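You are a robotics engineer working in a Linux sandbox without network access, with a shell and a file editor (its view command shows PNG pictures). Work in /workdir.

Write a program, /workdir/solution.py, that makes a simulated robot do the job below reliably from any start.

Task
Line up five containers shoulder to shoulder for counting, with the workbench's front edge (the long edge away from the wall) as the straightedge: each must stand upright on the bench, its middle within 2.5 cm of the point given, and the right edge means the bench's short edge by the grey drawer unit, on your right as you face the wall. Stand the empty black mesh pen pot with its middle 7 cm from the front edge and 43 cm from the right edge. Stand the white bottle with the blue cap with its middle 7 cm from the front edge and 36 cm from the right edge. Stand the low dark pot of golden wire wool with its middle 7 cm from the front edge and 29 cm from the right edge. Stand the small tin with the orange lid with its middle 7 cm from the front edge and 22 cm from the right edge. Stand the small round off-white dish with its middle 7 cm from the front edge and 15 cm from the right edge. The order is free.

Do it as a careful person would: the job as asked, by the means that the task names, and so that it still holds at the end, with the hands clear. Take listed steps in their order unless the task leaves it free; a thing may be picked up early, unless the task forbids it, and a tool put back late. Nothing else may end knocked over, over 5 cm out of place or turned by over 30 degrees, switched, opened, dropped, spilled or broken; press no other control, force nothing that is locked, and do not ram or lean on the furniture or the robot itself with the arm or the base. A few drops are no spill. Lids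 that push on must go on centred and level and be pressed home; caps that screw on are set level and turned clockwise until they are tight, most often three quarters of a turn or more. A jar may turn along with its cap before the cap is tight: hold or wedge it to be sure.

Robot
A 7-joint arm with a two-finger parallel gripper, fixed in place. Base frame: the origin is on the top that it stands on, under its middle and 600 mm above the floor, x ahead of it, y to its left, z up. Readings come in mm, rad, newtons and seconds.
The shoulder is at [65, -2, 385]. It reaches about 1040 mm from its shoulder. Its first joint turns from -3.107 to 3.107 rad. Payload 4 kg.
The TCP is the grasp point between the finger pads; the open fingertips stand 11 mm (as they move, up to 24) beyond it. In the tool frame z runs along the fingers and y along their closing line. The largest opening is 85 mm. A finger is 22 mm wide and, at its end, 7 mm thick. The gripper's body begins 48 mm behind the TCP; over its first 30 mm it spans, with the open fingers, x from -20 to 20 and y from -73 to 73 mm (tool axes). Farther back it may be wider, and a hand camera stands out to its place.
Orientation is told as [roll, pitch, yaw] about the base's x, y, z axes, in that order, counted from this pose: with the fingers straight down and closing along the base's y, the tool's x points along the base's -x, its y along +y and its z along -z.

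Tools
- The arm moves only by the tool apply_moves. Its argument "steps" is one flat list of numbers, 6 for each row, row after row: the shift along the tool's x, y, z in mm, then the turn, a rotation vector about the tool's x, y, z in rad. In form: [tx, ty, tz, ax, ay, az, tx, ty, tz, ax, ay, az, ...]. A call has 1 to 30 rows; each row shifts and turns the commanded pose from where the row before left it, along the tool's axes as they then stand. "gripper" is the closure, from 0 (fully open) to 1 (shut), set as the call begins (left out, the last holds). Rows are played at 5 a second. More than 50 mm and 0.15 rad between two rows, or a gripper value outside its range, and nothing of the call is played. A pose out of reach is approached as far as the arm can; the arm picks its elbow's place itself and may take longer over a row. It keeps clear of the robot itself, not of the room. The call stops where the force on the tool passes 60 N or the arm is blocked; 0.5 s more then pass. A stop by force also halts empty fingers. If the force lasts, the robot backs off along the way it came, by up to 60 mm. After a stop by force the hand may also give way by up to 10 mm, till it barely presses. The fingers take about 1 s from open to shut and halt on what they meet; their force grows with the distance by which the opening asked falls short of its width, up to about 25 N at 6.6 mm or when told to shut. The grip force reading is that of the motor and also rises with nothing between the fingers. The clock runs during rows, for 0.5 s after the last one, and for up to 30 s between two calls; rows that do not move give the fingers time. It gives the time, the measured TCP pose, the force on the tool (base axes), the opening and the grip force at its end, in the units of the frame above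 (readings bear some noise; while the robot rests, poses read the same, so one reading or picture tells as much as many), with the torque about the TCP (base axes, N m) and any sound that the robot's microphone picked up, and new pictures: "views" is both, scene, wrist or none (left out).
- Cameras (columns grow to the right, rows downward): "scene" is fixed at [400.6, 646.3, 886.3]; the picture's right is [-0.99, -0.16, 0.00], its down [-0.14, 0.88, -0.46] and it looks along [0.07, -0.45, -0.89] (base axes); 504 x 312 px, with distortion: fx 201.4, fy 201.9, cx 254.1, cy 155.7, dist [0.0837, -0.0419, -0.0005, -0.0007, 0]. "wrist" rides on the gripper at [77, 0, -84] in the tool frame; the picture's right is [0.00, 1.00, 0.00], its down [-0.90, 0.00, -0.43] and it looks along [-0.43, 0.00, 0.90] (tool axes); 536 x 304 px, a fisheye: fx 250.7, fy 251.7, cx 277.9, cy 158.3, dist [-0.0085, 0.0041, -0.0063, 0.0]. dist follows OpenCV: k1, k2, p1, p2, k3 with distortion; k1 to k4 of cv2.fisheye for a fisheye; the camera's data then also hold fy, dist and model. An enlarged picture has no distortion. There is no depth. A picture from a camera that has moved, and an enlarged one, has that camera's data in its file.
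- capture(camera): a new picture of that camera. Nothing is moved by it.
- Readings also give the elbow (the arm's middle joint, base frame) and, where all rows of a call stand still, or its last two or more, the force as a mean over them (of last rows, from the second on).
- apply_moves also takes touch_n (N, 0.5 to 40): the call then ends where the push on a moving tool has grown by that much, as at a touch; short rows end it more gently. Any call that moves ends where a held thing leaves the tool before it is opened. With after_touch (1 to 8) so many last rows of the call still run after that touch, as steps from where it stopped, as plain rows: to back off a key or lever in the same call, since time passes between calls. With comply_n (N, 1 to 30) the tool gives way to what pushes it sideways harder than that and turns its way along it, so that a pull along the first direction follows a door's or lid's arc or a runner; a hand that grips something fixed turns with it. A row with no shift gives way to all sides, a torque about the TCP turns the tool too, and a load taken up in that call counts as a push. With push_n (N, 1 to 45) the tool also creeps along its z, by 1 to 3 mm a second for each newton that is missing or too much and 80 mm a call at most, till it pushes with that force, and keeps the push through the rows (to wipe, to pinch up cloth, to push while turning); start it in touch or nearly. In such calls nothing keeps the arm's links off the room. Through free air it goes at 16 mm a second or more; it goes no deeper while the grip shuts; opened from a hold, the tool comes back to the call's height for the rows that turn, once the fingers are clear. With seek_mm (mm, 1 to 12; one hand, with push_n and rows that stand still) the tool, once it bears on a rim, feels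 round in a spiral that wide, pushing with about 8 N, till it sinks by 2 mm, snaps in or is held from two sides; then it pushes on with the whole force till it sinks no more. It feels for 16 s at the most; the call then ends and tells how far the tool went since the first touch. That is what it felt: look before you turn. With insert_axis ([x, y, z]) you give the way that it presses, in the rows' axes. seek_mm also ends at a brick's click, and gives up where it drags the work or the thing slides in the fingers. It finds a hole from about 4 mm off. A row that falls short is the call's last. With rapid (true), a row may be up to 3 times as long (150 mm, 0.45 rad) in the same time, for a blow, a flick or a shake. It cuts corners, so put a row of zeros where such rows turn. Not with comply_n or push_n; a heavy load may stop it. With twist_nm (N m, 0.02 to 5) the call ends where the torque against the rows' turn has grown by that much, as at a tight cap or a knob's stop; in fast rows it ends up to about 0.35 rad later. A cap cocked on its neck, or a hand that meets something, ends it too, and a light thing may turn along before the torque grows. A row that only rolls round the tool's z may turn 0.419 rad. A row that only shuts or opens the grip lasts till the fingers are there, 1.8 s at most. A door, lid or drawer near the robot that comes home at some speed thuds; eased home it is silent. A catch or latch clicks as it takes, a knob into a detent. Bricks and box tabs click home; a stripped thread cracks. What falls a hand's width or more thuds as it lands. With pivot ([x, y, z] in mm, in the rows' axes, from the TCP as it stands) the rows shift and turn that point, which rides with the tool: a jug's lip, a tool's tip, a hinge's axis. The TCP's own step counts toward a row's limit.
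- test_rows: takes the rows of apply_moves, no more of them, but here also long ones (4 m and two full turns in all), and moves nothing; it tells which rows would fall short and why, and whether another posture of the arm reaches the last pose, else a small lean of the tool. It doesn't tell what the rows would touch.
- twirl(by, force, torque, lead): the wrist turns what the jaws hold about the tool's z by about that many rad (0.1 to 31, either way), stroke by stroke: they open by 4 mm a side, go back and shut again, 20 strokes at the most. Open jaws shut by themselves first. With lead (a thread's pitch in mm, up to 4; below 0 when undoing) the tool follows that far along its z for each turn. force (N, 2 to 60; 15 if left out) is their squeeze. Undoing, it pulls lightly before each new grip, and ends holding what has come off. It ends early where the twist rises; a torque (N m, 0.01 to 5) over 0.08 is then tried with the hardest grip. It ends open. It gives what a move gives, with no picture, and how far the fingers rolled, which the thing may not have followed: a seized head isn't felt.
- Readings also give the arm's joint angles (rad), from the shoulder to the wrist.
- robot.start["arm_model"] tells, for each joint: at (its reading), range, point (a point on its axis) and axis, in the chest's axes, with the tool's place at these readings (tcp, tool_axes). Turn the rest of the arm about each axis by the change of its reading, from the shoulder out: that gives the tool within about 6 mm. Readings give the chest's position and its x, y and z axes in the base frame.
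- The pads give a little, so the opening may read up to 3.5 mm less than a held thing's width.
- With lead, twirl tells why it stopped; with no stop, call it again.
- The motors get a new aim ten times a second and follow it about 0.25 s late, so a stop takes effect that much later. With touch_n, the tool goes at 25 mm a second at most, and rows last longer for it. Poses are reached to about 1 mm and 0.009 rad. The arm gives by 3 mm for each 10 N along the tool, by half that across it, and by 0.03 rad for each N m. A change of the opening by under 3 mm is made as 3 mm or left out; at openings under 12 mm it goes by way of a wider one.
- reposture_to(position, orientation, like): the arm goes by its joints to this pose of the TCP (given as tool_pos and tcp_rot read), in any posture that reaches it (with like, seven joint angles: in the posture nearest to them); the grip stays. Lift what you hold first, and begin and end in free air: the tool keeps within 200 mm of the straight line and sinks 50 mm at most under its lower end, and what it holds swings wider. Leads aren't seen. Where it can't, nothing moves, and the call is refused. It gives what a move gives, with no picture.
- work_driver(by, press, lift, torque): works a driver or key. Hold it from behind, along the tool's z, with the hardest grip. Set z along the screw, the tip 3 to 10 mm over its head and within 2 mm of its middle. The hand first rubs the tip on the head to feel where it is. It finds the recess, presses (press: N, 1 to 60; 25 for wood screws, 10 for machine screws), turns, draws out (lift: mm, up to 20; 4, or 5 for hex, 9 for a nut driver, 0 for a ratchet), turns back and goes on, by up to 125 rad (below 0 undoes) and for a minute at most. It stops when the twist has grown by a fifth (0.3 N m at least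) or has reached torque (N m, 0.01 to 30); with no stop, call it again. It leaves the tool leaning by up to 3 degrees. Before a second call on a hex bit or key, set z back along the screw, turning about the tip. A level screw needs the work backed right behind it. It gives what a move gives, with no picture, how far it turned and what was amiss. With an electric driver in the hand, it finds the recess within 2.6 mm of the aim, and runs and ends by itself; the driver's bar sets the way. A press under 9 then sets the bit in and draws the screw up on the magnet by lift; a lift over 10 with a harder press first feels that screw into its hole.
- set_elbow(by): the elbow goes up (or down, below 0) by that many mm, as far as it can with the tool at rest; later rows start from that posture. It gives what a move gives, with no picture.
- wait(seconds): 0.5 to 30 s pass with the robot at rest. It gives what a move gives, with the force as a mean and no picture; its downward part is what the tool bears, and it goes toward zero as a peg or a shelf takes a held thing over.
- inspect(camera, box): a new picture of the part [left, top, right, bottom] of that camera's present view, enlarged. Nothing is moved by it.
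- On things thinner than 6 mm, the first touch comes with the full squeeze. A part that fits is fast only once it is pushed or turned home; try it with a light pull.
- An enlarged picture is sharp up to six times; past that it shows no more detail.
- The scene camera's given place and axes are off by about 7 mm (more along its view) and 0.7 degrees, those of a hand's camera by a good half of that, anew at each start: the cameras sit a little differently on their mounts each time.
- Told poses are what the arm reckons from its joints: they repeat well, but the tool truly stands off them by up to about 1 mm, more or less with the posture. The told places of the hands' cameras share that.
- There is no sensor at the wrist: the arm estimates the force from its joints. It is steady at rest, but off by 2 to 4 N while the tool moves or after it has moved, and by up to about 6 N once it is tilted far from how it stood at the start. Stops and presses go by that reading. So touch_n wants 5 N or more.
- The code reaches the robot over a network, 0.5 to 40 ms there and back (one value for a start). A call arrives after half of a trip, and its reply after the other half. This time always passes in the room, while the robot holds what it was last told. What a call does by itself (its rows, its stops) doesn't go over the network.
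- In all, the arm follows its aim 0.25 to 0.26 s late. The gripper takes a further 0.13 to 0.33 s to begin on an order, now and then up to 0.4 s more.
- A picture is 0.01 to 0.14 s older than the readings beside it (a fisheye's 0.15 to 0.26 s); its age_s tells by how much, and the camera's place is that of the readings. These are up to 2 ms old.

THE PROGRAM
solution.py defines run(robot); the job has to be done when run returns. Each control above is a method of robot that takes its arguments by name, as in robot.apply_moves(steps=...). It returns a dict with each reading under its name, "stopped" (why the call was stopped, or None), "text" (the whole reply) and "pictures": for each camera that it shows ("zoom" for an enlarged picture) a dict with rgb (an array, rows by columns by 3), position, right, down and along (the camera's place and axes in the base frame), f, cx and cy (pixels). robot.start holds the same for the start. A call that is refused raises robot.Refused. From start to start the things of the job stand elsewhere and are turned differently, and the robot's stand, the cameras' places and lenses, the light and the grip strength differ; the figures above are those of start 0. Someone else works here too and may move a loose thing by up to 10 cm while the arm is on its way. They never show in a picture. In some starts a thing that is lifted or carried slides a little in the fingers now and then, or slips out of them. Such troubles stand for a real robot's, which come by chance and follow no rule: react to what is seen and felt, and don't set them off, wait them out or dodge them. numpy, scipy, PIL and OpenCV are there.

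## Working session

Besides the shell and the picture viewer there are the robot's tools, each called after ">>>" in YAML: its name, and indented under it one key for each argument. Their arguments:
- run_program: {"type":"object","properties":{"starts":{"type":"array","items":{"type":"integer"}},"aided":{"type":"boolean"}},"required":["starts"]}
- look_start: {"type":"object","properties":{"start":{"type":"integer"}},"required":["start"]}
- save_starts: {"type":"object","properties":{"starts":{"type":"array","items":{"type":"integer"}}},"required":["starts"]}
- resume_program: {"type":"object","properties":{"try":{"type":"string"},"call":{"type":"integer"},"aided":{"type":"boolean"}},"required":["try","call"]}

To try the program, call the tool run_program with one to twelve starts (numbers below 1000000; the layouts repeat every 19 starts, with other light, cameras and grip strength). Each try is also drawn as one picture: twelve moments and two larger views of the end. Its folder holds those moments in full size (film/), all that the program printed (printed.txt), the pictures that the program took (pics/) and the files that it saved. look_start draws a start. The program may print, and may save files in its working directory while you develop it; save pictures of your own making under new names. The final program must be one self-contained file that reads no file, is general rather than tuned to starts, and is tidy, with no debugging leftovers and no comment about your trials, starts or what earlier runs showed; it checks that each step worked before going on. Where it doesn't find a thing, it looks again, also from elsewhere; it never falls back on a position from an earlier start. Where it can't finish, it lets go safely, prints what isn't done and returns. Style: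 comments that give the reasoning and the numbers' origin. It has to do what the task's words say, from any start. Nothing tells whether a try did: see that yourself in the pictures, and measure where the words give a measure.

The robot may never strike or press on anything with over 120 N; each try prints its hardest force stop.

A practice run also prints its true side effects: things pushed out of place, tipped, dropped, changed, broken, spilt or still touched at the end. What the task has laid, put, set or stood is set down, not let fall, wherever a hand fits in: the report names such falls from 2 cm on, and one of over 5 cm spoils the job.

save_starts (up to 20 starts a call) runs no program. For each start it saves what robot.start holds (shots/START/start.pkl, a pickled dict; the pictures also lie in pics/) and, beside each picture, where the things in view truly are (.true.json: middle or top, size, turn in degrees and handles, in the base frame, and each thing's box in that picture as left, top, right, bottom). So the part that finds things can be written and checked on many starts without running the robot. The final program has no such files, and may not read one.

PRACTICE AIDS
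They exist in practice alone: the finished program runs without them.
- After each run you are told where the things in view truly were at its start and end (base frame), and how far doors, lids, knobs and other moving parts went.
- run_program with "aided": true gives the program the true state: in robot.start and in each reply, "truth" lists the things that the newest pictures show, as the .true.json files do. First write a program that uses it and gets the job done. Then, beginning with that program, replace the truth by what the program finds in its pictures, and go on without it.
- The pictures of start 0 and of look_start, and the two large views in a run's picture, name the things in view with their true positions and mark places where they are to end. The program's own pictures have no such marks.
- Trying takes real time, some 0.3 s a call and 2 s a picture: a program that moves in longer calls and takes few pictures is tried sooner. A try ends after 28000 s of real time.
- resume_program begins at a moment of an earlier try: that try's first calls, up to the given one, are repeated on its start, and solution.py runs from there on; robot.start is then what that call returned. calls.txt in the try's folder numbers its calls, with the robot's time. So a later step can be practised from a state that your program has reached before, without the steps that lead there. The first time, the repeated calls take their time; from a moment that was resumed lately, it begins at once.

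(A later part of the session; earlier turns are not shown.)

View /workdir/runs/013_start1024/film.png

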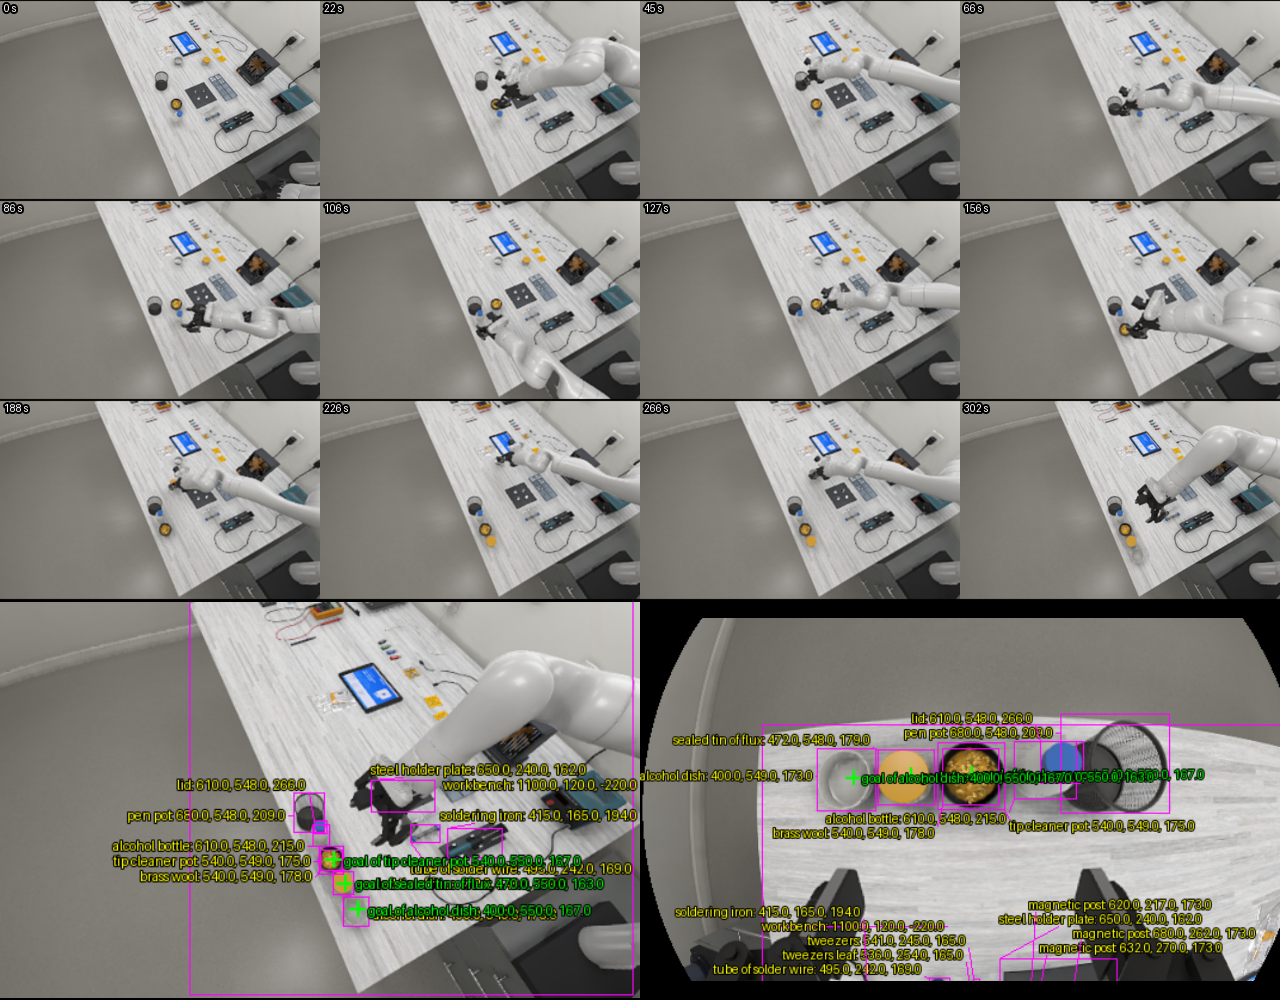

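>>> run_program:
  starts: [1025,1026,1027,1028,1029,1030,1031,5001,5010,7015,7034,9010]

```text
start 1025: the program ran to its end; ended at 291 s after 176 calls; force stops 0; side effects: none; picture: runs/014_start1025/film.png
truly, at the start (base frame, mm): pen pot middle [850.0, 395.0, 209.0], turned -10.0 degrees; workbench middle [1100.0, 120.0, -220.0], turned 180.0 degrees; alcohol bottle middle [351.0, 429.0, 215.0], turned 179.0 degrees; tip cleaner pot middle [650.0, 420.0, 175.0], turned 180.0 degrees; sealed tin of flux middle [903.0, 282.0, 179.0], turned -3.0 degrees; alcohol dish middle [916.0, 6.0, 173.0], turned -176.0 degrees; lid middle [351.0, 429.0, 266.0], turned 179.0 degrees; iron cord middle [329.0, 151.0, 166.0]; soldering iron middle [415.0, 165.0, 194.0], turned -90.0 degrees
truly, at the end (base frame, mm): pen pot middle [680.0, 550.0, 209.0], turned 5.0 degrees; workbench middle [1100.0, 120.0, -220.0], turned 180.0 degrees; alcohol bottle middle [611.0, 551.0, 215.0], turned 97.0 degrees; tip cleaner pot middle [540.0, 551.0, 175.0], turned -179.0 degrees; sealed tin of flux middle [470.0, 551.0, 179.0], turned -5.0 degrees; alcohol dish middle [399.0, 550.0, 173.0], turned -94.0 degrees; lid middle [611.0, 551.0, 266.0], turned 97.0 degrees; brass wool middle [540.0, 551.0, 178.0], turned -179.0 degrees; tube of solder wire middle [495.0, 242.0, 169.0], turned -90.0 degrees; magnetic post middle [632.0, 270.0, 173.0], turned 180.0 degrees; tweezers middle [541.0, 245.0, 165.0], turned -90.0 degrees; tweezers leaf middle [536.0, 254.0, 165.0], turned to -0.0 degrees (shut 0.0, open 4.0); magnetic post middle [680.0, 262.0, 173.0], turned 180.0 degrees; steel holder plate middle [650.0, 240.0, 162.0], turned 180.0 degrees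; magnetic post middle [620.0, 217.0, 173.0], turned 180.0 degrees; soldering iron middle [415.0, 165.0, 194.0], turned -90.0 degrees
truly, parts that move: fan rotor turns from 0 (shut) to 360 (open) degrees: -0 at the start, -0 to -0 on the way, -0 at the end; heat dial turns from -60 (shut) to 60 (open) degrees: -60 at the start, -60 to -60 on the way, -60 at the end; station power switch turns from -12 (shut) to 12 (open) degrees: -12 at the start, -12 to -12 on the way, -12 at the end; tweezers leaf turns from 0 (shut) to 4 (open) degrees: -0 at the start, -0 to -0 on the way, -0 at the end; fan switch turns from -12 (shut) to 12 (open) degrees: -12 at the start, -12 to -12 on the way, -12 at the end; tablet home key slides from 0 (shut) to 1 (open) mm: -0 at the start, -0 to -0 on the way, -0 at the end
The pen pot stands 0 mm from its point.
The bottle stands 1 mm from its point.
The wool pot stands 1 mm from its point.
The tin stands 1 mm from its point.
The dish stands 2 mm from its point.

start 1026: the program ran to its end; ended at 331 s after 198 calls; force stops 0; side effects: none; picture: runs/014_start1026/film.png
truly, at the start (base frame, mm): pen pot middle [747.0, 389.0, 209.0], turned -9.0 degrees; workbench middle [1100.0, 120.0, -220.0], turned 180.0 degrees; alcohol bottle middle [386.0, 518.0, 215.0], turned 0.0 degrees; tip cleaner pot middle [650.0, 420.0, 175.0], turned -180.0 degrees; sealed tin of flux middle [832.0, 240.0, 179.0], turned -88.0 degrees; alcohol dish middle [922.0, 221.0, 173.0], turned -160.0 degrees; soldering iron middle [415.0, 165.0, 194.0], turned -90.0 degrees; iron rest middle [415.0, 155.0, 182.0], turned -90.0 degrees; iron cord middle [329.0, 151.0, 166.0]; tube of solder wire middle [495.0, 242.0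, 169.0], turned -90.0 degrees; tweezers leaf middle [536.0, 254.0, 165.0], turned to -0.0 degrees (shut 0.0, open 4.0); tweezers middle [541.0, 245.0, 165.0], turned -90.0 degrees; magnetic post middle [620.0, 217.0, 173.0], turned 180.0 degrees; parts tray middle [640.0, 80.0, 166.0], turned -180.0 degrees; heat dial middle [363.0, -120.0, 204.0], turned to -60.0 degrees (shut -60.0, open 60.0); station power switch middle [420.0, -123.0, 184.0], turned to -12.0 degrees (shut -12.0, open 12.0)
truly, at the end (base frame, mm): pen pot middle [680.0, 548.0, 209.0], turned 8.0 degrees; workbench middle [1100.0, 120.0, -220.0], turned 180.0 degrees; alcohol bottle middle [610.0, 546.0, 215.0], turned -49.0 degrees; tip cleaner pot middle [541.0, 548.0, 175.0], turned -179.0 degrees; sealed tin of flux middle [471.0, 548.0, 179.0], turned -88.0 degrees; alcohol dish middle [398.0, 547.0, 173.0], turned -145.0 degrees; lid middle [610.0, 546.0, 266.0], turned -49.0 degrees; brass wool middle [541.0, 548.0, 178.0], turned -179.0 degrees; tube of solder wire middle [495.0, 242.0, 169.0], turned -90.0 degrees; magnetic post middle [632.0, 270.0, 173.0], turned 180.0 degrees; tweezers middle [541.0, 245.0, 165.0], turned -90.0 degrees; tweezers leaf middle [536.0, 254.0, 165.0], turned to -0.0 degrees (shut 0.0, open 4.0); magnetic post middle [680.0, 262.0, 173.0], turned 180.0 degrees; steel holder plate middle [650.0, 240.0, 162.0], turned 180.0 degrees; magnetic post middle [620.0, 217.0, 173.0], turned 180.0 degrees; soldering iron middle [415.0, 165.0, 194.0], turned -90.0 degrees
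truly, parts that move: tweezers leaf turns from 0 (shut) to 4 (open) degrees: -0 at the start, -0 to -0 on the way, -0 at the end; heat dial turns from -60 (shut) to 60 (open) degrees: -60 at the start, -60 to -60 on the way, -60 at the end; station power switch turns from -12 (shut) to 12 (open) degrees: -12 at the start, -12 to -12 on the way, -12 at the end; fan rotor turns from 0 (shut) to 360 (open) degrees: -0 at the start, -0 to -0 on the way, -0 at the end; fan switch turns from -12 (shut) to 12 (open) degrees: -12 at the start, -12 to -12 on the way, -12 at the end; tablet home key slides from 0 (shut) to 1 (open) mm: -0 at the start, -0 to -0 on the way, -0 at the end
The pen pot stands 1 mm from its point.
The bottle stands 3 mm from its point.
The wool pot stands 3 mm from its point.
The tin stands 3 mm from its point.
The dish stands 2 mm from its point.

start 1027: the program ran to its end; ended at 321 s after 193 calls; force stops 0; side effects: none; picture: runs/014_start1027/film.png
truly, at the start (base frame, mm): pen pot middle [820.0, 390.0, 209.0], turned 180.0 degrees; workbench middle [1100.0, 70.0, -220.0], turned 180.0 degrees; alcohol bottle middle [352.0, 324.0, 215.0], turned 158.0 degrees; tip cleaner pot middle [650.0, 370.0, 175.0], turned -180.0 degrees; sealed tin of flux middle [856.0, 200.0, 179.0], turned 104.0 degrees; alcohol dish middle [869.0, 65.0, 173.0], turned -180.0 degrees; lid middle [352.0, 324.0, 266.0], turned 158.0 degrees
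truly, at the end (base frame, mm): pen pot middle [679.0, 500.0, 209.0], turned -168.0 degrees; workbench middle [1100.0, 70.0, -220.0], turned 180.0 degrees; alcohol bottle middle [606.0, 500.0, 215.0], turned 80.0 degrees; tip cleaner pot middle [540.0, 500.0, 175.0], turned -178.0 degrees; sealed tin of flux middle [470.0, 501.0, 179.0], turned 120.0 degrees; alcohol dish middle [399.0, 500.0, 173.0], turned -152.0 degrees; lid middle [606.0, 500.0, 266.0], turned 80.0 degrees; brass wool middle [540.0, 500.0, 178.0], turned -178.0 degrees; tube of solder wire middle [495.0, 192.0, 169.0], turned -90.0 degrees; tweezers leaf middle [536.0, 204.0, 165.0], turned to -0.0 degrees (shut 0.0, open 4.0); magnetic post middle [632.0, 220.0, 173.0], turned 180.0 degrees; magnetic post middle [680.0, 212.0, 173.0], turned 180.0 degrees; steel holder plate middle [650.0, 190.0, 162.0], turned 180.0 degrees; soldering iron middle [415.0, 115.0, 194.0], turned -90.0 degrees; iron rest middle [415.0, 105.0, 182.0], turned -90.0 degrees; iron cord middle [329.0, 101.0, 166.0]
truly, parts that move: tweezers leaf turns from 0 (shut) to 4 (open) degrees: -0 at the start, -0 to -0 on the way, -0 at the end; fan rotor turns from 0 (shut) to 360 (open) degrees: -0 at the start, -0 to -0 on the way, -0 at the end; heat dial turns from -60 (shut) to 60 (open) degrees: -60 at the start, -60 to -60 on the way, -60 at the end; station power switch turns from -12 (shut) to 12 (open) degrees: -12 at the start, -12 to -12 on the way, -12 at the end; fan switch turns from -12 (shut) to 12 (open) degrees: -12 at the start, -12 to -12 on the way, -12 at the end; tablet home key slides from 0 (shut) to 1 (open) mm: -0 at the start, -0 to -0 on the way, -0 at the end
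The tin: stopped in row 9: the held thing left the tool; the commanded pose is now the measured one. Looking again.
The pen pot stands 1 mm from its point.
The bottle stands 3 mm from its point.
The wool pot stands 1 mm from its point.
The tin stands 2 mm from its point.
The dish stands 1 mm from its point.

start 1028: the program ran to its end; ended at 301 s after 176 calls; force stops 0; side effects: none; picture: runs/014_start1028/film.png
truly, at the start (base frame, mm): pen pot middle [789.0, 436.0, 209.0], turned 92.0 degrees; workbench middle [1100.0, 120.0, -220.0], turned 180.0 degrees; alcohol bottle middle [338.0, 445.0, 215.0], turned 166.0 degrees; tip cleaner pot middle [650.0, 420.0, 175.0], turned 180.0 degrees; sealed tin of flux middle [830.0, 328.0, 179.0], turned -5.0 degrees; alcohol dish middle [837.0, 98.0, 173.0], turned 179.0 degrees; lid middle [338.0, 445.0, 266.0], turned 166.0 degrees; iron cord middle [329.0, 151.0, 166.0]; soldering iron middle [415.0, 165.0, 194.0], turned -90.0 degrees; iron rest middle [415.0, 155.0, 182.0], turned -90.0 degrees; tube of solder wire middle [495.0, 242.0, 169.0], turned -90.0 degrees
truly, at the end (base frame, mm): pen pot middle [682.0, 549.0, 209.0], turned 102.0 degrees; workbench middle [1100.0, 120.0, -220.0], turned 180.0 degrees; alcohol bottle middle [609.0, 548.0, 215.0], turned 81.0 degrees; tip cleaner pot middle [541.0, 549.0, 175.0], turned -178.0 degrees; sealed tin of flux middle [470.0, 550.0, 179.0], turned -10.0 degrees; alcohol dish middle [400.0, 550.0, 173.0], turned -166.0 degrees; lid middle [609.0, 548.0, 266.0], turned 81.0 degrees; brass wool middle [541.0, 549.0, 178.0], turned -178.0 degrees; tube of solder wire middle [495.0, 242.0, 169.0], turned -90.0 degrees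; magnetic post middle [632.0, 270.0, 173.0], turned 180.0 degrees; tweezers leaf middle [536.0, 254.0, 165.0], turned to -0.0 degrees (shut 0.0, open 4.0); magnetic post middle [680.0, 262.0, 173.0], turned 180.0 degrees; steel holder plate middle [650.0, 240.0, 162.0], turned 180.0 degrees; soldering iron middle [415.0, 165.0, 194.0], turned -90.0 degrees; iron rest middle [415.0, 155.0, 182.0], turned -90.0 degrees; iron cord middle [329.0, 151.0, 166.0]
truly, parts that move: fan rotor turns from 0 (shut) to 360 (open) degrees: -0 at the start, -0 to -0 on the way, -0 at the end; heat dial turns from -60 (shut) to 60 (open) degrees: -60 at the start, -60 to -60 on the way, -60 at the end; station power switch turns from -12 (shut) to 12 (open) degrees: -12 at the start, -12 to -12 on the way, -12 at the end; tweezers leaf turns from 0 (shut) to 4 (open) degrees: -0 at the start, -0 to -0 on the way, -0 at the end; fan switch turns from -12 (shut) to 12 (open) degrees: -12 at the start, -12 to -12 on the way, -12 at the end; tablet home key slides from 0 (shut) to 1 (open) mm: -0 at the start, -0 to -0 on the way, -0 at the end
The pen pot stands 2 mm from its point.
The bottle stands 2 mm from its point.
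The wool pot stands 0 mm from its point.
The tin stands 1 mm from its point.
The dish stands 0 mm from its point.

start 1029: the program ran to its end; ended at 398 s after 254 calls; force stops 0; side effects: none; picture: runs/014_start1029/film.png
truly, at the start (base frame, mm): pen pot middle [876.0, 425.0, 209.0], turned 97.0 degrees; workbench middle [1100.0, 120.0, -220.0], turned 180.0 degrees; alcohol bottle middle [534.0, 495.0, 215.0], turned -178.0 degrees; tip cleaner pot middle [650.0, 420.0, 175.0], turned 180.0 degrees; sealed tin of flux middle [813.0, 237.0, 179.0], turned 10.0 degrees; alcohol dish middle [986.0, 267.0, 173.0], turned 89.0 degrees; heat dial middle [363.0, -120.0, 204.0], turned to -60.0 degrees (shut -60.0, open 60.0); station power switch middle [420.0, -123.0, 184.0], turned to -12.0 degrees (shut -12.0, open 12.0); soldering station middle [385.0, -190.0, 204.0], turned 180.0 degrees; fan rotor middle [640.0, -129.0, 264.0], turned to -0.0 degrees (shut 0.0, open 360.0); soldering iron middle [415.0, 165.0, 194.0], turned -90.0 degrees; iron rest middle [415.0, 155.0, 182.0], turned -90.0 degrees; iron cord middle [329.0, 151.0, 166.0]; fume fan middle [640.0, -135.0, 246.0], turned 180.0 degrees; soldering station plug middle [480.0, -388.0, 330.0], turned 180.0 degrees; parts tray middle [640.0, 80.0, 166.0], turned 180.0 degrees
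truly, at the end (base frame, mm): pen pot middle [682.0, 546.0, 209.0], turned 117.0 degrees; workbench middle [1100.0, 120.0, -220.0], turned 180.0 degrees; alcohol bottle middle [613.0, 546.0, 215.0], turned 142.0 degrees; tip cleaner pot middle [542.0, 546.0, 175.0], turned 175.0 degrees; sealed tin of flux middle [480.0, 549.0, 179.0], turned 8.0 degrees; alcohol dish middle [401.0, 546.0, 173.0], turned 109.0 degrees; lid middle [613.0, 546.0, 266.0], turned 142.0 degrees; brass wool middle [542.0, 547.0, 178.0], turned 175.0 degrees; tube of solder wire middle [495.0, 242.0, 169.0], turned -90.0 degrees; tweezers middle [541.0, 245.0, 165.0], turned -90.0 degrees; tweezers leaf middle [536.0, 254.0, 165.0], turned to -0.0 degrees (shut 0.0, open 4.0); steel holder plate middle [650.0, 240.0, 162.0], turned 180.0 degrees; soldering iron middle [415.0, 165.0, 194.0], turned -90.0 degrees; iron rest middle [415.0, 155.0, 182.0], turned -90.0 degrees; iron cord middle [329.0, 151.0, 166.0]
truly, parts that move: heat dial turns from -60 (shut) to 60 (open) degrees: -60 at the start, -60 to -60 on the way, -60 at the end; station power switch turns from -12 (shut) to 12 (open) degrees: -12 at the start, -12 to -12 on the way, -12 at the end; fan rotor turns from 0 (shut) to 360 (open) degrees: -0 at the start, -0 to -0 on the way, -0 at the end; tweezers leaf turns from 0 (shut) to 4 (open) degrees: -0 at the start, -0 to -0 on the way, -0 at the end; fan switch turns from -12 (shut) to 12 (open) degrees: -12 at the start, -12 to -12 on the way, -12 at the end; tablet home key slides from 0 (shut) to 1 (open) mm: -0 at the start, -0 to -0 on the way, -0 at the end
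The pen pot: it is slipping out of the fingers. Looking again.
The bottle: it is slipping out of the fingers. Looking again.
The wool pot: it is slipping out of the fingers. Looking again.
The pen pot stands 1 mm from its point.
The bottle stands 2 mm from its point.
The wool pot stands 1 mm from its point.
The tin stands 9 mm from its point.
The dish stands 1 mm from its point.

start 1030: the program ran to its end; ended at 279 s after 175 calls; force stops 0; side effects: none; picture: runs/014_start1030/film.png
truly, at the start (base frame, mm): pen pot middle [808.0, 391.0, 209.0], turned -88.0 degrees; workbench middle [1150.0, 120.0, -220.0], turned 180.0 degrees; alcohol bottle middle [547.0, 459.0, 215.0], turned 164.0 degrees; tip cleaner pot middle [700.0, 420.0, 175.0], turned -180.0 degrees; sealed tin of flux middle [996.0, 348.0, 179.0], turned 90.0 degrees; alcohol dish middle [901.0, 57.0, 173.0], turned 172.0 degrees; soldering iron middle [465.0, 165.0, 194.0], turned -90.0 degrees; iron rest middle [465.0, 155.0, 182.0], turned -90.0 degrees; iron cord middle [379.0, 151.0, 166.0]; tube of solder wire middle [545.0, 242.0, 169.0], turned -90.0 degrees; tweezers leaf middle [586.0, 254.0, 165.0], turned to -0.0 degrees (shut 0.0, open 4.0); tweezers middle [591.0, 245.0, 165.0], turned -90.0 degrees; lid middle [547.0, 459.0, 266.0], turned 164.0 degrees; magnetic post middle [670.0, 217.0, 173.0], turned 180.0 degrees; heat dial middle [413.0, -120.0, 204.0], turned to -60.0 degrees (shut -60.0, open 60.0); magnetic post middle [682.0, 270.0, 173.0], turned 180.0 degrees
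truly, at the end (base frame, mm): pen pot middle [731.0, 550.0, 209.0], turned -70.0 degrees; workbench middle [1150.0, 120.0, -220.0], turned 180.0 degrees; alcohol bottle middle [661.0, 550.0, 215.0], turned 140.0 degrees; tip cleaner pot middle [590.0, 550.0, 175.0], turned -179.0 degrees; sealed tin of flux middle [519.0, 549.0, 179.0], turned 92.0 degrees; alcohol dish middle [450.0, 549.0, 173.0], turned -155.0 degrees; lid middle [661.0, 550.0, 266.0], turned 140.0 degrees; brass wool middle [590.0, 550.0, 178.0], turned -179.0 degrees; tube of solder wire middle [545.0, 242.0, 169.0], turned -90.0 degrees; tweezers leaf middle [586.0, 254.0, 165.0], turned to -0.0 degrees (shut 0.0, open 4.0); magnetic post middle [682.0, 270.0, 173.0], turned 180.0 degrees; magnetic post middle [730.0, 262.0, 173.0], turned 180.0 degrees; steel holder plate middle [700.0, 240.0, 162.0], turned 180.0 degrees; soldering iron middle [465.0, 165.0, 194.0], turned -90.0 degrees; iron rest middle [465.0, 155.0, 182.0], turned -90.0 degrees; iron cord middle [379.0, 151.0, 166.0]
truly, parts that move: tweezers leaf turns from 0 (shut) to 4 (open) degrees: -0 at the start, -0 to -0 on the way, -0 at the end; heat dial turns from -60 (shut) to 60 (open) degrees: -60 at the start, -60 to -60 on the way, -60 at the end; station power switch turns from -12 (shut) to 12 (open) degrees: -12 at the start, -12 to -12 on the way, -12 at the end; fan rotor turns from 0 (shut) to 360 (open) degrees: -0 at the start, -0 to -0 on the way, -0 at the end; fan switch turns from -12 (shut) to 12 (open) degrees: -12 at the start, -12 to -12 on the way, -12 at the end; tablet home key slides from 0 (shut) to 1 (open) mm: -0 at the start, -0 to -0 on the way, -0 at the end
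The pen pot stands 5 mm from its point.
The bottle stands 1 mm from its point.
The wool pot stands 1 mm from its point.
The tin stands 1 mm from its point.
The dish stands 1 mm from its point.

start 1031: the program ran to its end; ended at 323 s after 197 calls; force stops 0; side effects: none; picture: runs/014_start1031/film.png
truly, at the start (base frame, mm): pen pot middle [820.0, 390.0, 209.0], turned 180.0 degrees; workbench middle [1100.0, 70.0, -220.0], turned 180.0 degrees; alcohol bottle middle [497.0, 309.0, 215.0], turned -175.0 degrees; tip cleaner pot middle [650.0, 370.0, 175.0], turned 180.0 degrees; sealed tin of flux middle [888.0, 134.0, 179.0], turned 89.0 degrees; alcohol dish middle [816.0, -10.0, 173.0], turned -16.0 degrees; lid middle [497.0, 309.0, 266.0], turned -175.0 degrees; soldering iron middle [415.0, 115.0, 194.0], turned -90.0 degrees; iron cord middle [329.0, 101.0, 166.0]; tube of solder wire middle [495.0, 192.0, 169.0], turned -90.0 degrees; iron rest middle [415.0, 105.0, 182.0], turned -90.0 degrees; tweezers leaf middle [536.0, 204.0, 165.0], turned to -0.0 degrees (shut 0.0, open 4.0); tweezers middle [541.0, 195.0, 165.0], turned -90.0 degrees
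truly, at the end (base frame, mm): pen pot middle [681.0, 499.0, 209.0], turned -168.0 degrees; workbench middle [1100.0, 70.0, -220.0], turned 180.0 degrees; alcohol bottle middle [612.0, 499.0, 215.0], turned 156.0 degrees; tip cleaner pot middle [541.0, 499.0, 175.0], turned -176.0 degrees; sealed tin of flux middle [471.0, 499.0, 179.0], turned 95.0 degrees; alcohol dish middle [401.0, 498.0, 173.0], turned 12.0 degrees; lid middle [612.0, 499.0, 266.0], turned 156.0 degrees; brass wool middle [542.0, 498.0, 178.0], turned -176.0 degrees; tube of solder wire middle [495.0, 192.0, 169.0], turned -90.0 degrees; tweezers leaf middle [536.0, 204.0, 165.0], turned to -0.0 degrees (shut 0.0, open 4.0); magnetic post middle [632.0, 220.0, 173.0], turned 180.0 degrees; steel holder plate middle [650.0, 190.0, 162.0], turned 180.0 degrees; magnetic post middle [620.0, 167.0, 173.0], turned 180.0 degrees; soldering iron middle [415.0, 115.0, 194.0], turned -90.0 degrees; iron rest middle [415.0, 105.0, 182.0], turned -90.0 degrees; iron cord middle [329.0, 101.0, 166.0]
truly, parts that move: tweezers leaf turns from 0 (shut) to 4 (open) degrees: -0 at the start, -0 to -0 on the way, -0 at the end; fan rotor turns from 0 (shut) to 360 (open) degrees: -0 at the start, -0 to -0 on the way, -0 at the end; heat dial turns from -60 (shut) to 60 (open) degrees: -60 at the start, -60 to -60 on the way, -60 at the end; station power switch turns from -12 (shut) to 12 (open) degrees: -12 at the start, -12 to -12 on the way, -12 at the end; fan switch turns from -12 (shut) to 12 (open) degrees: -12 at the start, -12 to -12 on the way, -12 at the end; tablet home key slides from 0 (shut) to 1 (open) mm: -0 at the start, -0 to -0 on the way, -0 at the end
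The wool pot: it is slipping out of the fingers. Looking again.
The pen pot stands 6 mm from its point.
The bottle stands 1 mm from its point.
The wool pot stands 0 mm from its point.
The tin stands 1 mm from its point.
The dish stands 1 mm from its point.

start 5001: the program ran to its end; ended at 271 s after 167 calls; force stops 0; side effects: none; picture: runs/014_start5001/film.png
truly, at the start (base frame, mm): pen pot middle [808.0, 391.0, 209.0], turned -88.0 degrees; workbench middle [1150.0, 120.0, -220.0], turned 180.0 degrees; alcohol bottle middle [547.0, 459.0, 215.0], turned 164.0 degrees; tip cleaner pot middle [700.0, 420.0, 175.0], turned 180.0 degrees; sealed tin of flux middle [996.0, 348.0, 179.0], turned 90.0 degrees; alcohol dish middle [901.0, 57.0, 173.0], turned 172.0 degrees; soldering iron middle [465.0, 165.0, 194.0], turned -90.0 degrees; iron rest middle [465.0, 155.0, 182.0], turned -90.0 degrees; tube of solder wire middle [545.0, 242.0, 169.0], turned -90.0 degrees; tweezers leaf middle [586.0, 254.0, 165.0], turned to -0.0 degrees (shut 0.0, open 4.0); tweezers middle [591.0, 245.0, 165.0], turned -90.0 degrees; iron cord middle [379.0, 151.0, 166.0]; lid middle [547.0, 459.0, 266.0], turned 164.0 degrees; magnetic post middle [670.0, 217.0, 173.0], turned 180.0 degrees; magnetic post middle [682.0, 270.0, 173.0], turned 180.0 degrees; steel holder plate middle [700.0, 240.0, 162.0], turned 180.0 degrees
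truly, at the end (base frame, mm): pen pot middle [730.0, 550.0, 209.0], turned -76.0 degrees; workbench middle [1150.0, 120.0, -220.0], turned 180.0 degrees; alcohol bottle middle [660.0, 550.0, 215.0], turned 127.0 degrees; tip cleaner pot middle [589.0, 550.0, 175.0], turned -179.0 degrees; sealed tin of flux middle [521.0, 550.0, 179.0], turned 96.0 degrees; alcohol dish middle [450.0, 552.0, 173.0], turned -161.0 degrees; lid middle [660.0, 550.0, 266.0], turned 127.0 degrees; brass wool middle [589.0, 550.0, 178.0], turned -179.0 degrees; tube of solder wire middle [545.0, 242.0, 169.0], turned -90.0 degrees; tweezers leaf middle [586.0, 254.0, 165.0], turned to -0.0 degrees (shut 0.0, open 4.0); tweezers middle [591.0, 245.0, 165.0], turned -90.0 degrees; magnetic post middle [682.0, 270.0, 173.0], turned 180.0 degrees; magnetic post middle [730.0, 262.0, 173.0], turned 180.0 degrees; steel holder plate middle [700.0, 240.0, 162.0], turned 180.0 degrees; magnetic post middle [670.0, 217.0, 173.0], turned 180.0 degrees; soldering iron middle [465.0, 165.0, 194.0], turned -90.0 degrees
truly, parts that move: tweezers leaf turns from 0 (shut) to 4 (open) degrees: -0 at the start, -0 to -0 on the way, -0 at the end; heat dial turns from -60 (shut) to 60 (open) degrees: -60 at the start, -60 to -60 on the way, -60 at the end; station power switch turns from -12 (shut) to 12 (open) degrees: -12 at the start, -12 to -12 on the way, -12 at the end; fan rotor turns from 0 (shut) to 360 (open) degrees: -0 at the start, -0 to -0 on the way, -0 at the end; fan switch turns from -12 (shut) to 12 (open) degrees: -12 at the start, -12 to -12 on the way, -12 at the end; tablet home key slides from 0 (shut) to 1 (open) mm: -0 at the start, -0 to -0 on the way, -0 at the end
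The pen pot stands 1 mm from its point.
The bottle stands 1 mm from its point.
The wool pot stands 2 mm from its point.
The tin stands 1 mm from its point.
The dish stands 2 mm from its point.

start 5010: the program ran to its end; ended at 271 s after 167 calls; force stops 0; side effects: none; picture: runs/014_start5010/film.png
truly, at the start (base frame, mm): pen pot middle [821.0, 450.0, 209.0], turned -88.0 degrees; workbench middle [1150.0, 120.0, -220.0], turned 180.0 degrees; alcohol bottle middle [501.0, 591.0, 215.0], turned -98.0 degrees; tip cleaner pot middle [700.0, 420.0, 175.0], turned 180.0 degrees; sealed tin of flux middle [992.0, 318.0, 179.0], turned -9.0 degrees; alcohol dish middle [827.0, 257.0, 173.0], turned 176.0 degrees; soldering iron middle [465.0, 165.0, 194.0], turned -90.0 degrees; iron rest middle [465.0, 155.0, 182.0], turned -90.0 degrees; tube of solder wire middle [545.0, 242.0, 169.0], turned -90.0 degrees; tweezers leaf middle [586.0, 254.0, 165.0], turned to -0.0 degrees (shut 0.0, open 4.0); tweezers middle [591.0, 245.0, 165.0], turned -90.0 degrees; iron cord middle [379.0, 151.0, 166.0]; magnetic post middle [670.0, 217.0, 173.0], turned 180.0 degrees; magnetic post middle [682.0, 270.0, 173.0], turned 180.0 degrees; steel holder plate middle [700.0, 240.0, 162.0], turned 180.0 degrees; magnetic post middle [718.0, 210.0, 173.0], turned 180.0 degrees
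truly, at the end (base frame, mm): pen pot middle [731.0, 551.0, 209.0], turned -79.0 degrees; workbench middle [1150.0, 120.0, -220.0], turned 180.0 degrees; alcohol bottle middle [660.0, 550.0, 215.0], turned -134.0 degrees; tip cleaner pot middle [591.0, 550.0, 175.0], turned -179.0 degrees; sealed tin of flux middle [521.0, 552.0, 179.0], turned -2.0 degrees; alcohol dish middle [451.0, 551.0, 173.0], turned -172.0 degrees; lid middle [660.0, 550.0, 266.0], turned -134.0 degrees; brass wool middle [591.0, 550.0, 178.0], turned -179.0 degrees; tube of solder wire middle [545.0, 242.0, 169.0], turned -90.0 degrees; tweezers leaf middle [586.0, 254.0, 165.0], turned to -0.0 degrees (shut 0.0, open 4.0); tweezers middle [591.0, 245.0, 165.0], turned -90.0 degrees; magnetic post middle [682.0, 270.0, 173.0], turned 180.0 degrees; magnetic post middle [730.0, 262.0, 173.0], turned 180.0 degrees; steel holder plate middle [700.0, 240.0, 162.0], turned 180.0 degrees; magnetic post middle [670.0, 217.0, 173.0], turned 180.0 degrees; soldering iron middle [465.0, 165.0, 194.0], turned -90.0 degrees
truly, parts that move: tweezers leaf turns from 0 (shut) to 4 (open) degrees: -0 at the start, -0 to -0 on the way, -0 at the end; heat dial turns from -60 (shut) to 60 (open) degrees: -60 at the start, -60 to -60 on the way, -60 at the end; station power switch turns from -12 (shut) to 12 (open) degrees: -12 at the start, -12 to -12 on the way, -12 at the end; fan rotor turns from 0 (shut) to 360 (open) degrees: -0 at the start, -0 to -0 on the way, -0 at the end; fan switch turns from -12 (shut) to 12 (open) degrees: -12 at the start, -12 to -12 on the way, -12 at the end; tablet home key slides from 0 (shut) to 1 (open) mm: -0 at the start, -0 to -0 on the way, -0 at the end
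The pen pot stands 1 mm from its point.
The bottle stands 0 mm from its point.
The wool pot stands 0 mm from its point.
The tin stands 1 mm from its point.
The dish stands 1 mm from its point.

start 7015: the program ran to its end; ended at 272 s after 168 calls; force stops 0; side effects: none; picture: runs/014_start7015/film.png
truly, at the start (base frame, mm): pen pot middle [808.0, 391.0, 209.0], turned -88.0 degrees; workbench middle [1150.0, 120.0, -220.0], turned 180.0 degrees; alcohol bottle middle [547.0, 459.0, 215.0], turned 164.0 degrees; tip cleaner pot middle [700.0, 420.0, 175.0], turned 180.0 degrees; sealed tin of flux middle [996.0, 348.0, 179.0], turned 90.0 degrees; alcohol dish middle [901.0, 57.0, 173.0], turned 172.0 degrees; lid middle [547.0, 459.0, 266.0], turned 164.0 degrees; soldering iron middle [465.0, 165.0, 194.0], turned -90.0 degrees; tube of solder wire middle [545.0, 242.0, 169.0], turned -90.0 degrees; iron rest middle [465.0, 155.0, 182.0], turned -90.0 degrees; tweezers leaf middle [586.0, 254.0, 165.0], turned to -0.0 degrees (shut 0.0, open 4.0); tweezers middle [591.0, 245.0, 165.0], turned -90.0 degrees; iron cord middle [379.0, 151.0, 166.0]; magnetic post middle [682.0, 270.0, 173.0], turned 180.0 degrees; magnetic post middle [670.0, 217.0, 173.0], turned 180.0 degrees; steel holder plate middle [700.0, 240.0, 162.0], turned 180.0 degrees
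truly, at the end (base frame, mm): pen pot middle [730.0, 552.0, 209.0], turned -76.0 degrees; workbench middle [1150.0, 120.0, -220.0], turned 180.0 degrees; alcohol bottle middle [662.0, 552.0, 215.0], turned 127.0 degrees; tip cleaner pot middle [591.0, 552.0, 175.0], turned -179.0 degrees; sealed tin of flux middle [522.0, 552.0, 179.0], turned 96.0 degrees; alcohol dish middle [451.0, 551.0, 173.0], turned -161.0 degrees; lid middle [662.0, 552.0, 266.0], turned 127.0 degrees; brass wool middle [591.0, 552.0, 178.0], turned -179.0 degrees; tube of solder wire middle [545.0, 242.0, 169.0], turned -90.0 degrees; tweezers leaf middle [586.0, 254.0, 165.0], turned to -0.0 degrees (shut 0.0, open 4.0); tweezers middle [591.0, 245.0, 165.0], turned -90.0 degrees; magnetic post middle [682.0, 270.0, 173.0], turned 180.0 degrees; magnetic post middle [730.0, 262.0, 173.0], turned 180.0 degrees; steel holder plate middle [700.0, 240.0, 162.0], turned 180.0 degrees; magnetic post middle [670.0, 217.0, 173.0], turned 180.0 degrees; soldering iron middle [465.0, 165.0, 194.0], turned -90.0 degrees
truly, parts that move: tweezers leaf turns from 0 (shut) to 4 (open) degrees: -0 at the start, -0 to -0 on the way, -0 at the end; heat dial turns from -60 (shut) to 60 (open) degrees: -60 at the start, -60 to -60 on the way, -60 at the end; station power switch turns from -12 (shut) to 12 (open) degrees: -12 at the start, -12 to -12 on the way, -12 at the end; fan rotor turns from 0 (shut) to 360 (open) degrees: -0 at the start, -0 to -0 on the way, -0 at the end; fan switch turns from -12 (shut) to 12 (open) degrees: -12 at the start, -12 to -12 on the way, -12 at the end; tablet home key slides from 0 (shut) to 1 (open) mm: -0 at the start, -0 to -0 on the way, -0 at the end
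The pen pot stands 1 mm from its point.
The bottle stands 1 mm from its point.
The wool pot stands 1 mm from its point.
The tin stands 2 mm from its point.
The dish stands 0 mm from its point.

start 7034: the program ran to its end; ended at 310 s after 198 calls; force stops 0; side effects: none; picture: runs/014_start7034/film.png
truly, at the start (base frame, mm): pen pot middle [808.0, 391.0, 209.0], turned -88.0 degrees; workbench middle [1150.0, 120.0, -220.0], turned 180.0 degrees; alcohol bottle middle [547.0, 459.0, 215.0], turned 164.0 degrees; tip cleaner pot middle [700.0, 420.0, 175.0], turned -180.0 degrees; sealed tin of flux middle [996.0, 348.0, 179.0], turned 90.0 degrees; alcohol dish middle [901.0, 57.0, 173.0], turned 172.0 degrees; soldering iron middle [465.0, 165.0, 194.0], turned -90.0 degrees; lid middle [547.0, 459.0, 266.0], turned 164.0 degrees; iron cord middle [379.0, 151.0, 166.0]; iron rest middle [465.0, 155.0, 182.0], turned -90.0 degrees; tube of solder wire middle [545.0, 242.0, 169.0], turned -90.0 degrees; tweezers leaf middle [586.0, 254.0, 165.0], turned to -0.0 degrees (shut 0.0, open 4.0); tweezers middle [591.0, 245.0, 165.0], turned -90.0 degrees; magnetic post middle [682.0, 270.0, 173.0], turned 180.0 degrees; magnetic post middle [670.0, 217.0, 173.0], turned 180.0 degrees; brass wool middle [700.0, 420.0, 178.0], turned -180.0 degrees
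truly, at the end (base frame, mm): pen pot middle [730.0, 550.0, 209.0], turned -77.0 degrees; workbench middle [1150.0, 120.0, -220.0], turned 180.0 degrees; alcohol bottle middle [659.0, 549.0, 215.0], turned 144.0 degrees; tip cleaner pot middle [589.0, 551.0, 175.0], turned -179.0 degrees; sealed tin of flux middle [523.0, 556.0, 179.0], turned 91.0 degrees; alcohol dish middle [449.0, 550.0, 173.0], turned -146.0 degrees; lid middle [659.0, 549.0, 266.0], turned 144.0 degrees; brass wool middle [589.0, 551.0, 178.0], turned -179.0 degrees; tube of solder wire middle [545.0, 242.0, 169.0], turned -90.0 degrees; tweezers leaf middle [586.0, 254.0, 165.0], turned to -0.0 degrees (shut 0.0, open 4.0); magnetic post middle [682.0, 270.0, 173.0], turned 180.0 degrees; steel holder plate middle [700.0, 240.0, 162.0], turned 180.0 degrees; soldering iron middle [465.0, 165.0, 194.0], turned -90.0 degrees; iron rest middle [465.0, 155.0, 182.0], turned -90.0 degrees; iron cord middle [379.0, 151.0, 166.0]
truly, parts that move: tweezers leaf turns from 0 (shut) to 4 (open) degrees: -0 at the start, -0 to -0 on the way, -0 at the end; heat dial turns from -60 (shut) to 60 (open) degrees: -60 at the start, -60 to -60 on the way, -60 at the end; station power switch turns from -12 (shut) to 12 (open) degrees: -12 at the start, -12 to -12 on the way, -12 at the end; fan rotor turns from 0 (shut) to 360 (open) degrees: -0 at the start, -0 to -0 on the way, -0 at the end; fan switch turns from -12 (shut) to 12 (open) degrees: -12 at the start, -12 to -12 on the way, -12 at the end; tablet home key slides from 0 (shut) to 1 (open) mm: -0 at the start, -0 to -0 on the way, -0 at the end
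The bottle: it is slipping out of the fingers. Looking again.
The pen pot stands 1 mm from its point.
The bottle stands 0 mm from its point.
The wool pot stands 1 mm from its point.
The tin stands 7 mm from its point.
The dish stands 1 mm from its point.

start 9010: the program ran to its end; ended at 275 s after 168 calls; force stops 0; side effects: none; picture: runs/014_start9010/film.png
truly, at the start (base frame, mm): pen pot middle [808.0, 391.0, 209.0], turned -88.0 degrees; workbench middle [1150.0, 120.0, -220.0], turned 180.0 degrees; alcohol bottle middle [547.0, 459.0, 215.0], turned 164.0 degrees; tip cleaner pot middle [700.0, 420.0, 175.0], turned 180.0 degrees; sealed tin of flux middle [996.0, 348.0, 179.0], turned 90.0 degrees; alcohol dish middle [901.0, 57.0, 173.0], turned 172.0 degrees; lid middle [547.0, 459.0, 266.0], turned 164.0 degrees; iron cord middle [379.0, 151.0, 166.0]; soldering iron middle [465.0, 165.0, 194.0], turned -90.0 degrees
truly, at the end (base frame, mm): pen pot middle [732.0, 550.0, 209.0], turned -76.0 degrees; workbench middle [1150.0, 120.0, -220.0], turned 180.0 degrees; alcohol bottle middle [663.0, 550.0, 215.0], turned 139.0 degrees; tip cleaner pot middle [591.0, 549.0, 175.0], turned -179.0 degrees; sealed tin of flux middle [523.0, 550.0, 179.0], turned 96.0 degrees; alcohol dish middle [451.0, 550.0, 173.0], turned -161.0 degrees; lid middle [663.0, 550.0, 266.0], turned 139.0 degrees; brass wool middle [591.0, 550.0, 178.0], turned -179.0 degrees; tube of solder wire middle [545.0, 242.0, 169.0], turned -90.0 degrees; magnetic post middle [682.0, 270.0, 173.0], turned 180.0 degrees; tweezers leaf middle [586.0, 254.0, 165.0], turned to -0.0 degrees (shut 0.0, open 4.0); magnetic post middle [730.0,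 262.0, 173.0], turned 180.0 degrees; steel holder plate middle [700.0, 240.0, 162.0], turned 180.0 degrees; magnetic post middle [670.0, 217.0, 173.0], turned 180.0 degrees; soldering iron middle [465.0, 165.0, 194.0], turned -90.0 degrees; magnetic post middle [718.0, 210.0, 173.0], turned 180.0 degrees
truly, parts that move: heat dial turns from -60 (shut) to 60 (open) degrees: -60 at the start, -60 to -60 on the way, -60 at the end; station power switch turns from -12 (shut) to 12 (open) degrees: -12 at the start, -12 to -12 on the way, -12 at the end; fan rotor turns from 0 (shut) to 360 (open) degrees: -0 at the start, -0 to -0 on the way, -0 at the end; tweezers leaf turns from 0 (shut) to 4 (open) degrees: -0 at the start, -0 to -0 on the way, -0 at the end; fan switch turns from -12 (shut) to 12 (open) degrees: -12 at the start, -12 to -12 on the way, -12 at the end; tablet home key slides from 0 (shut) to 1 (open) mm: -0 at the start, -0 to -0 on the way, -0 at the end
The pen pot stands 1 mm from its point.
The bottle stands 1 mm from its point.
The wool pot stands 1 mm from its point.
The tin stands 2 mm from its point.
The dish stands 0 mm from its point.
```

View /workdir/runs/014_start1027/film.png

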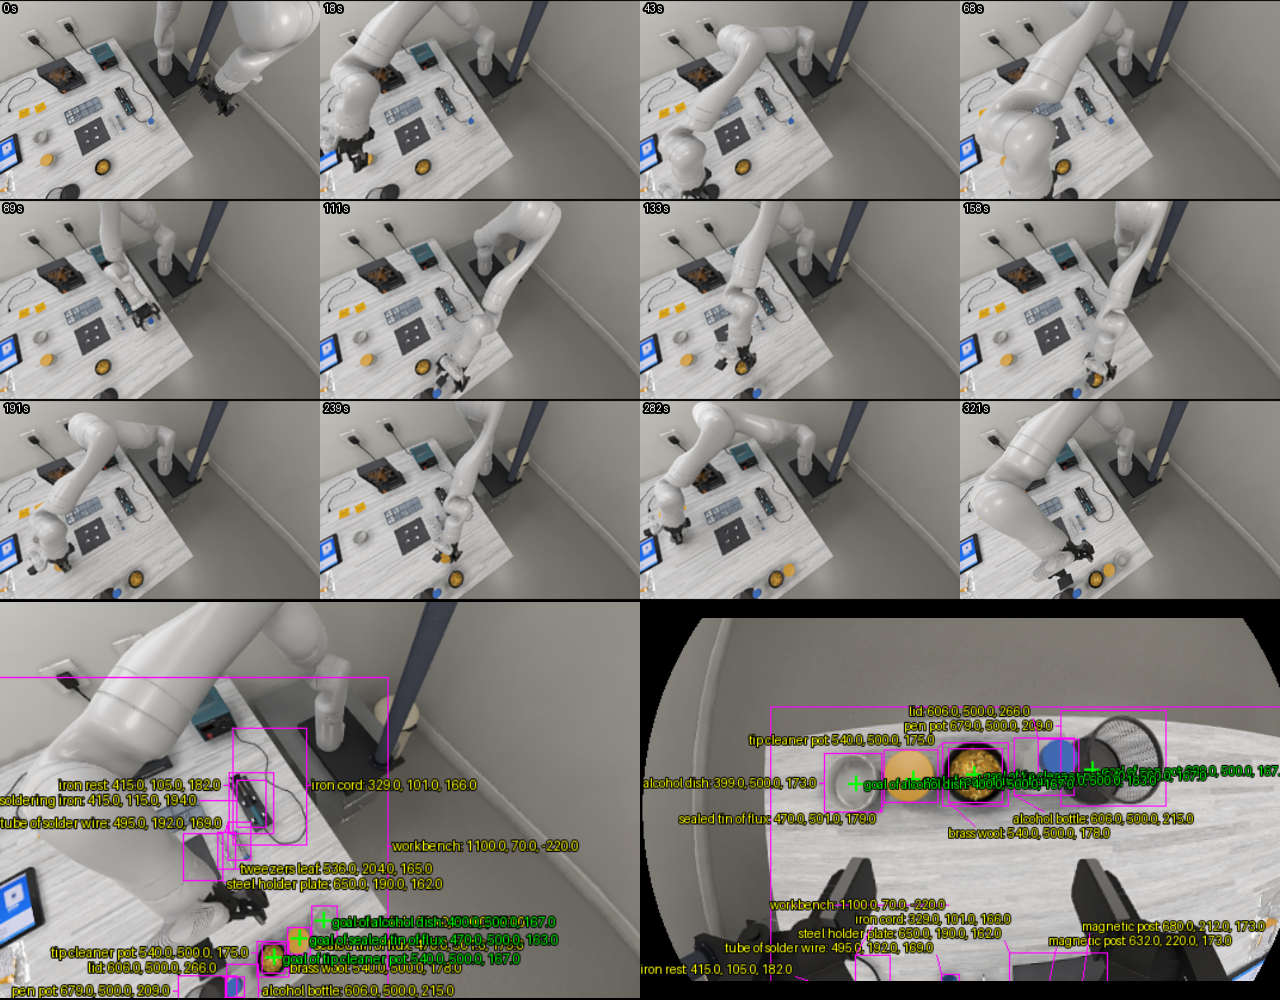

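```bash
cd /workdir; cmp solution.py dev/final.py && echo same-as-final; grep -c -E 'pickle|dbg|truth' solution.py; grep -h -v 'mm from its point' runs/01[34]_start*/printed.txt | cut -c1-110; grep -n -i -B2 -A6 'left the tool' runs/014_start1027/calls.txt | cut -c1-200 | head -30
```

```text
same-as-final
0
The dish: it is no longer where it stood. Looking again.
The tin: stopped in row 9: the held thing left the tool; the commanded pose is now the measured one. Looking a
The pen pot: it is slipping out of the fingers. Looking again.
The bottle: it is slipping out of the fingers. Looking again.
The wool pot: it is slipping out of the fingers. Looking again.
The wool pot: it is slipping out of the fingers. Looking again.
The bottle: it is slipping out of the fingers. Looking again.
```

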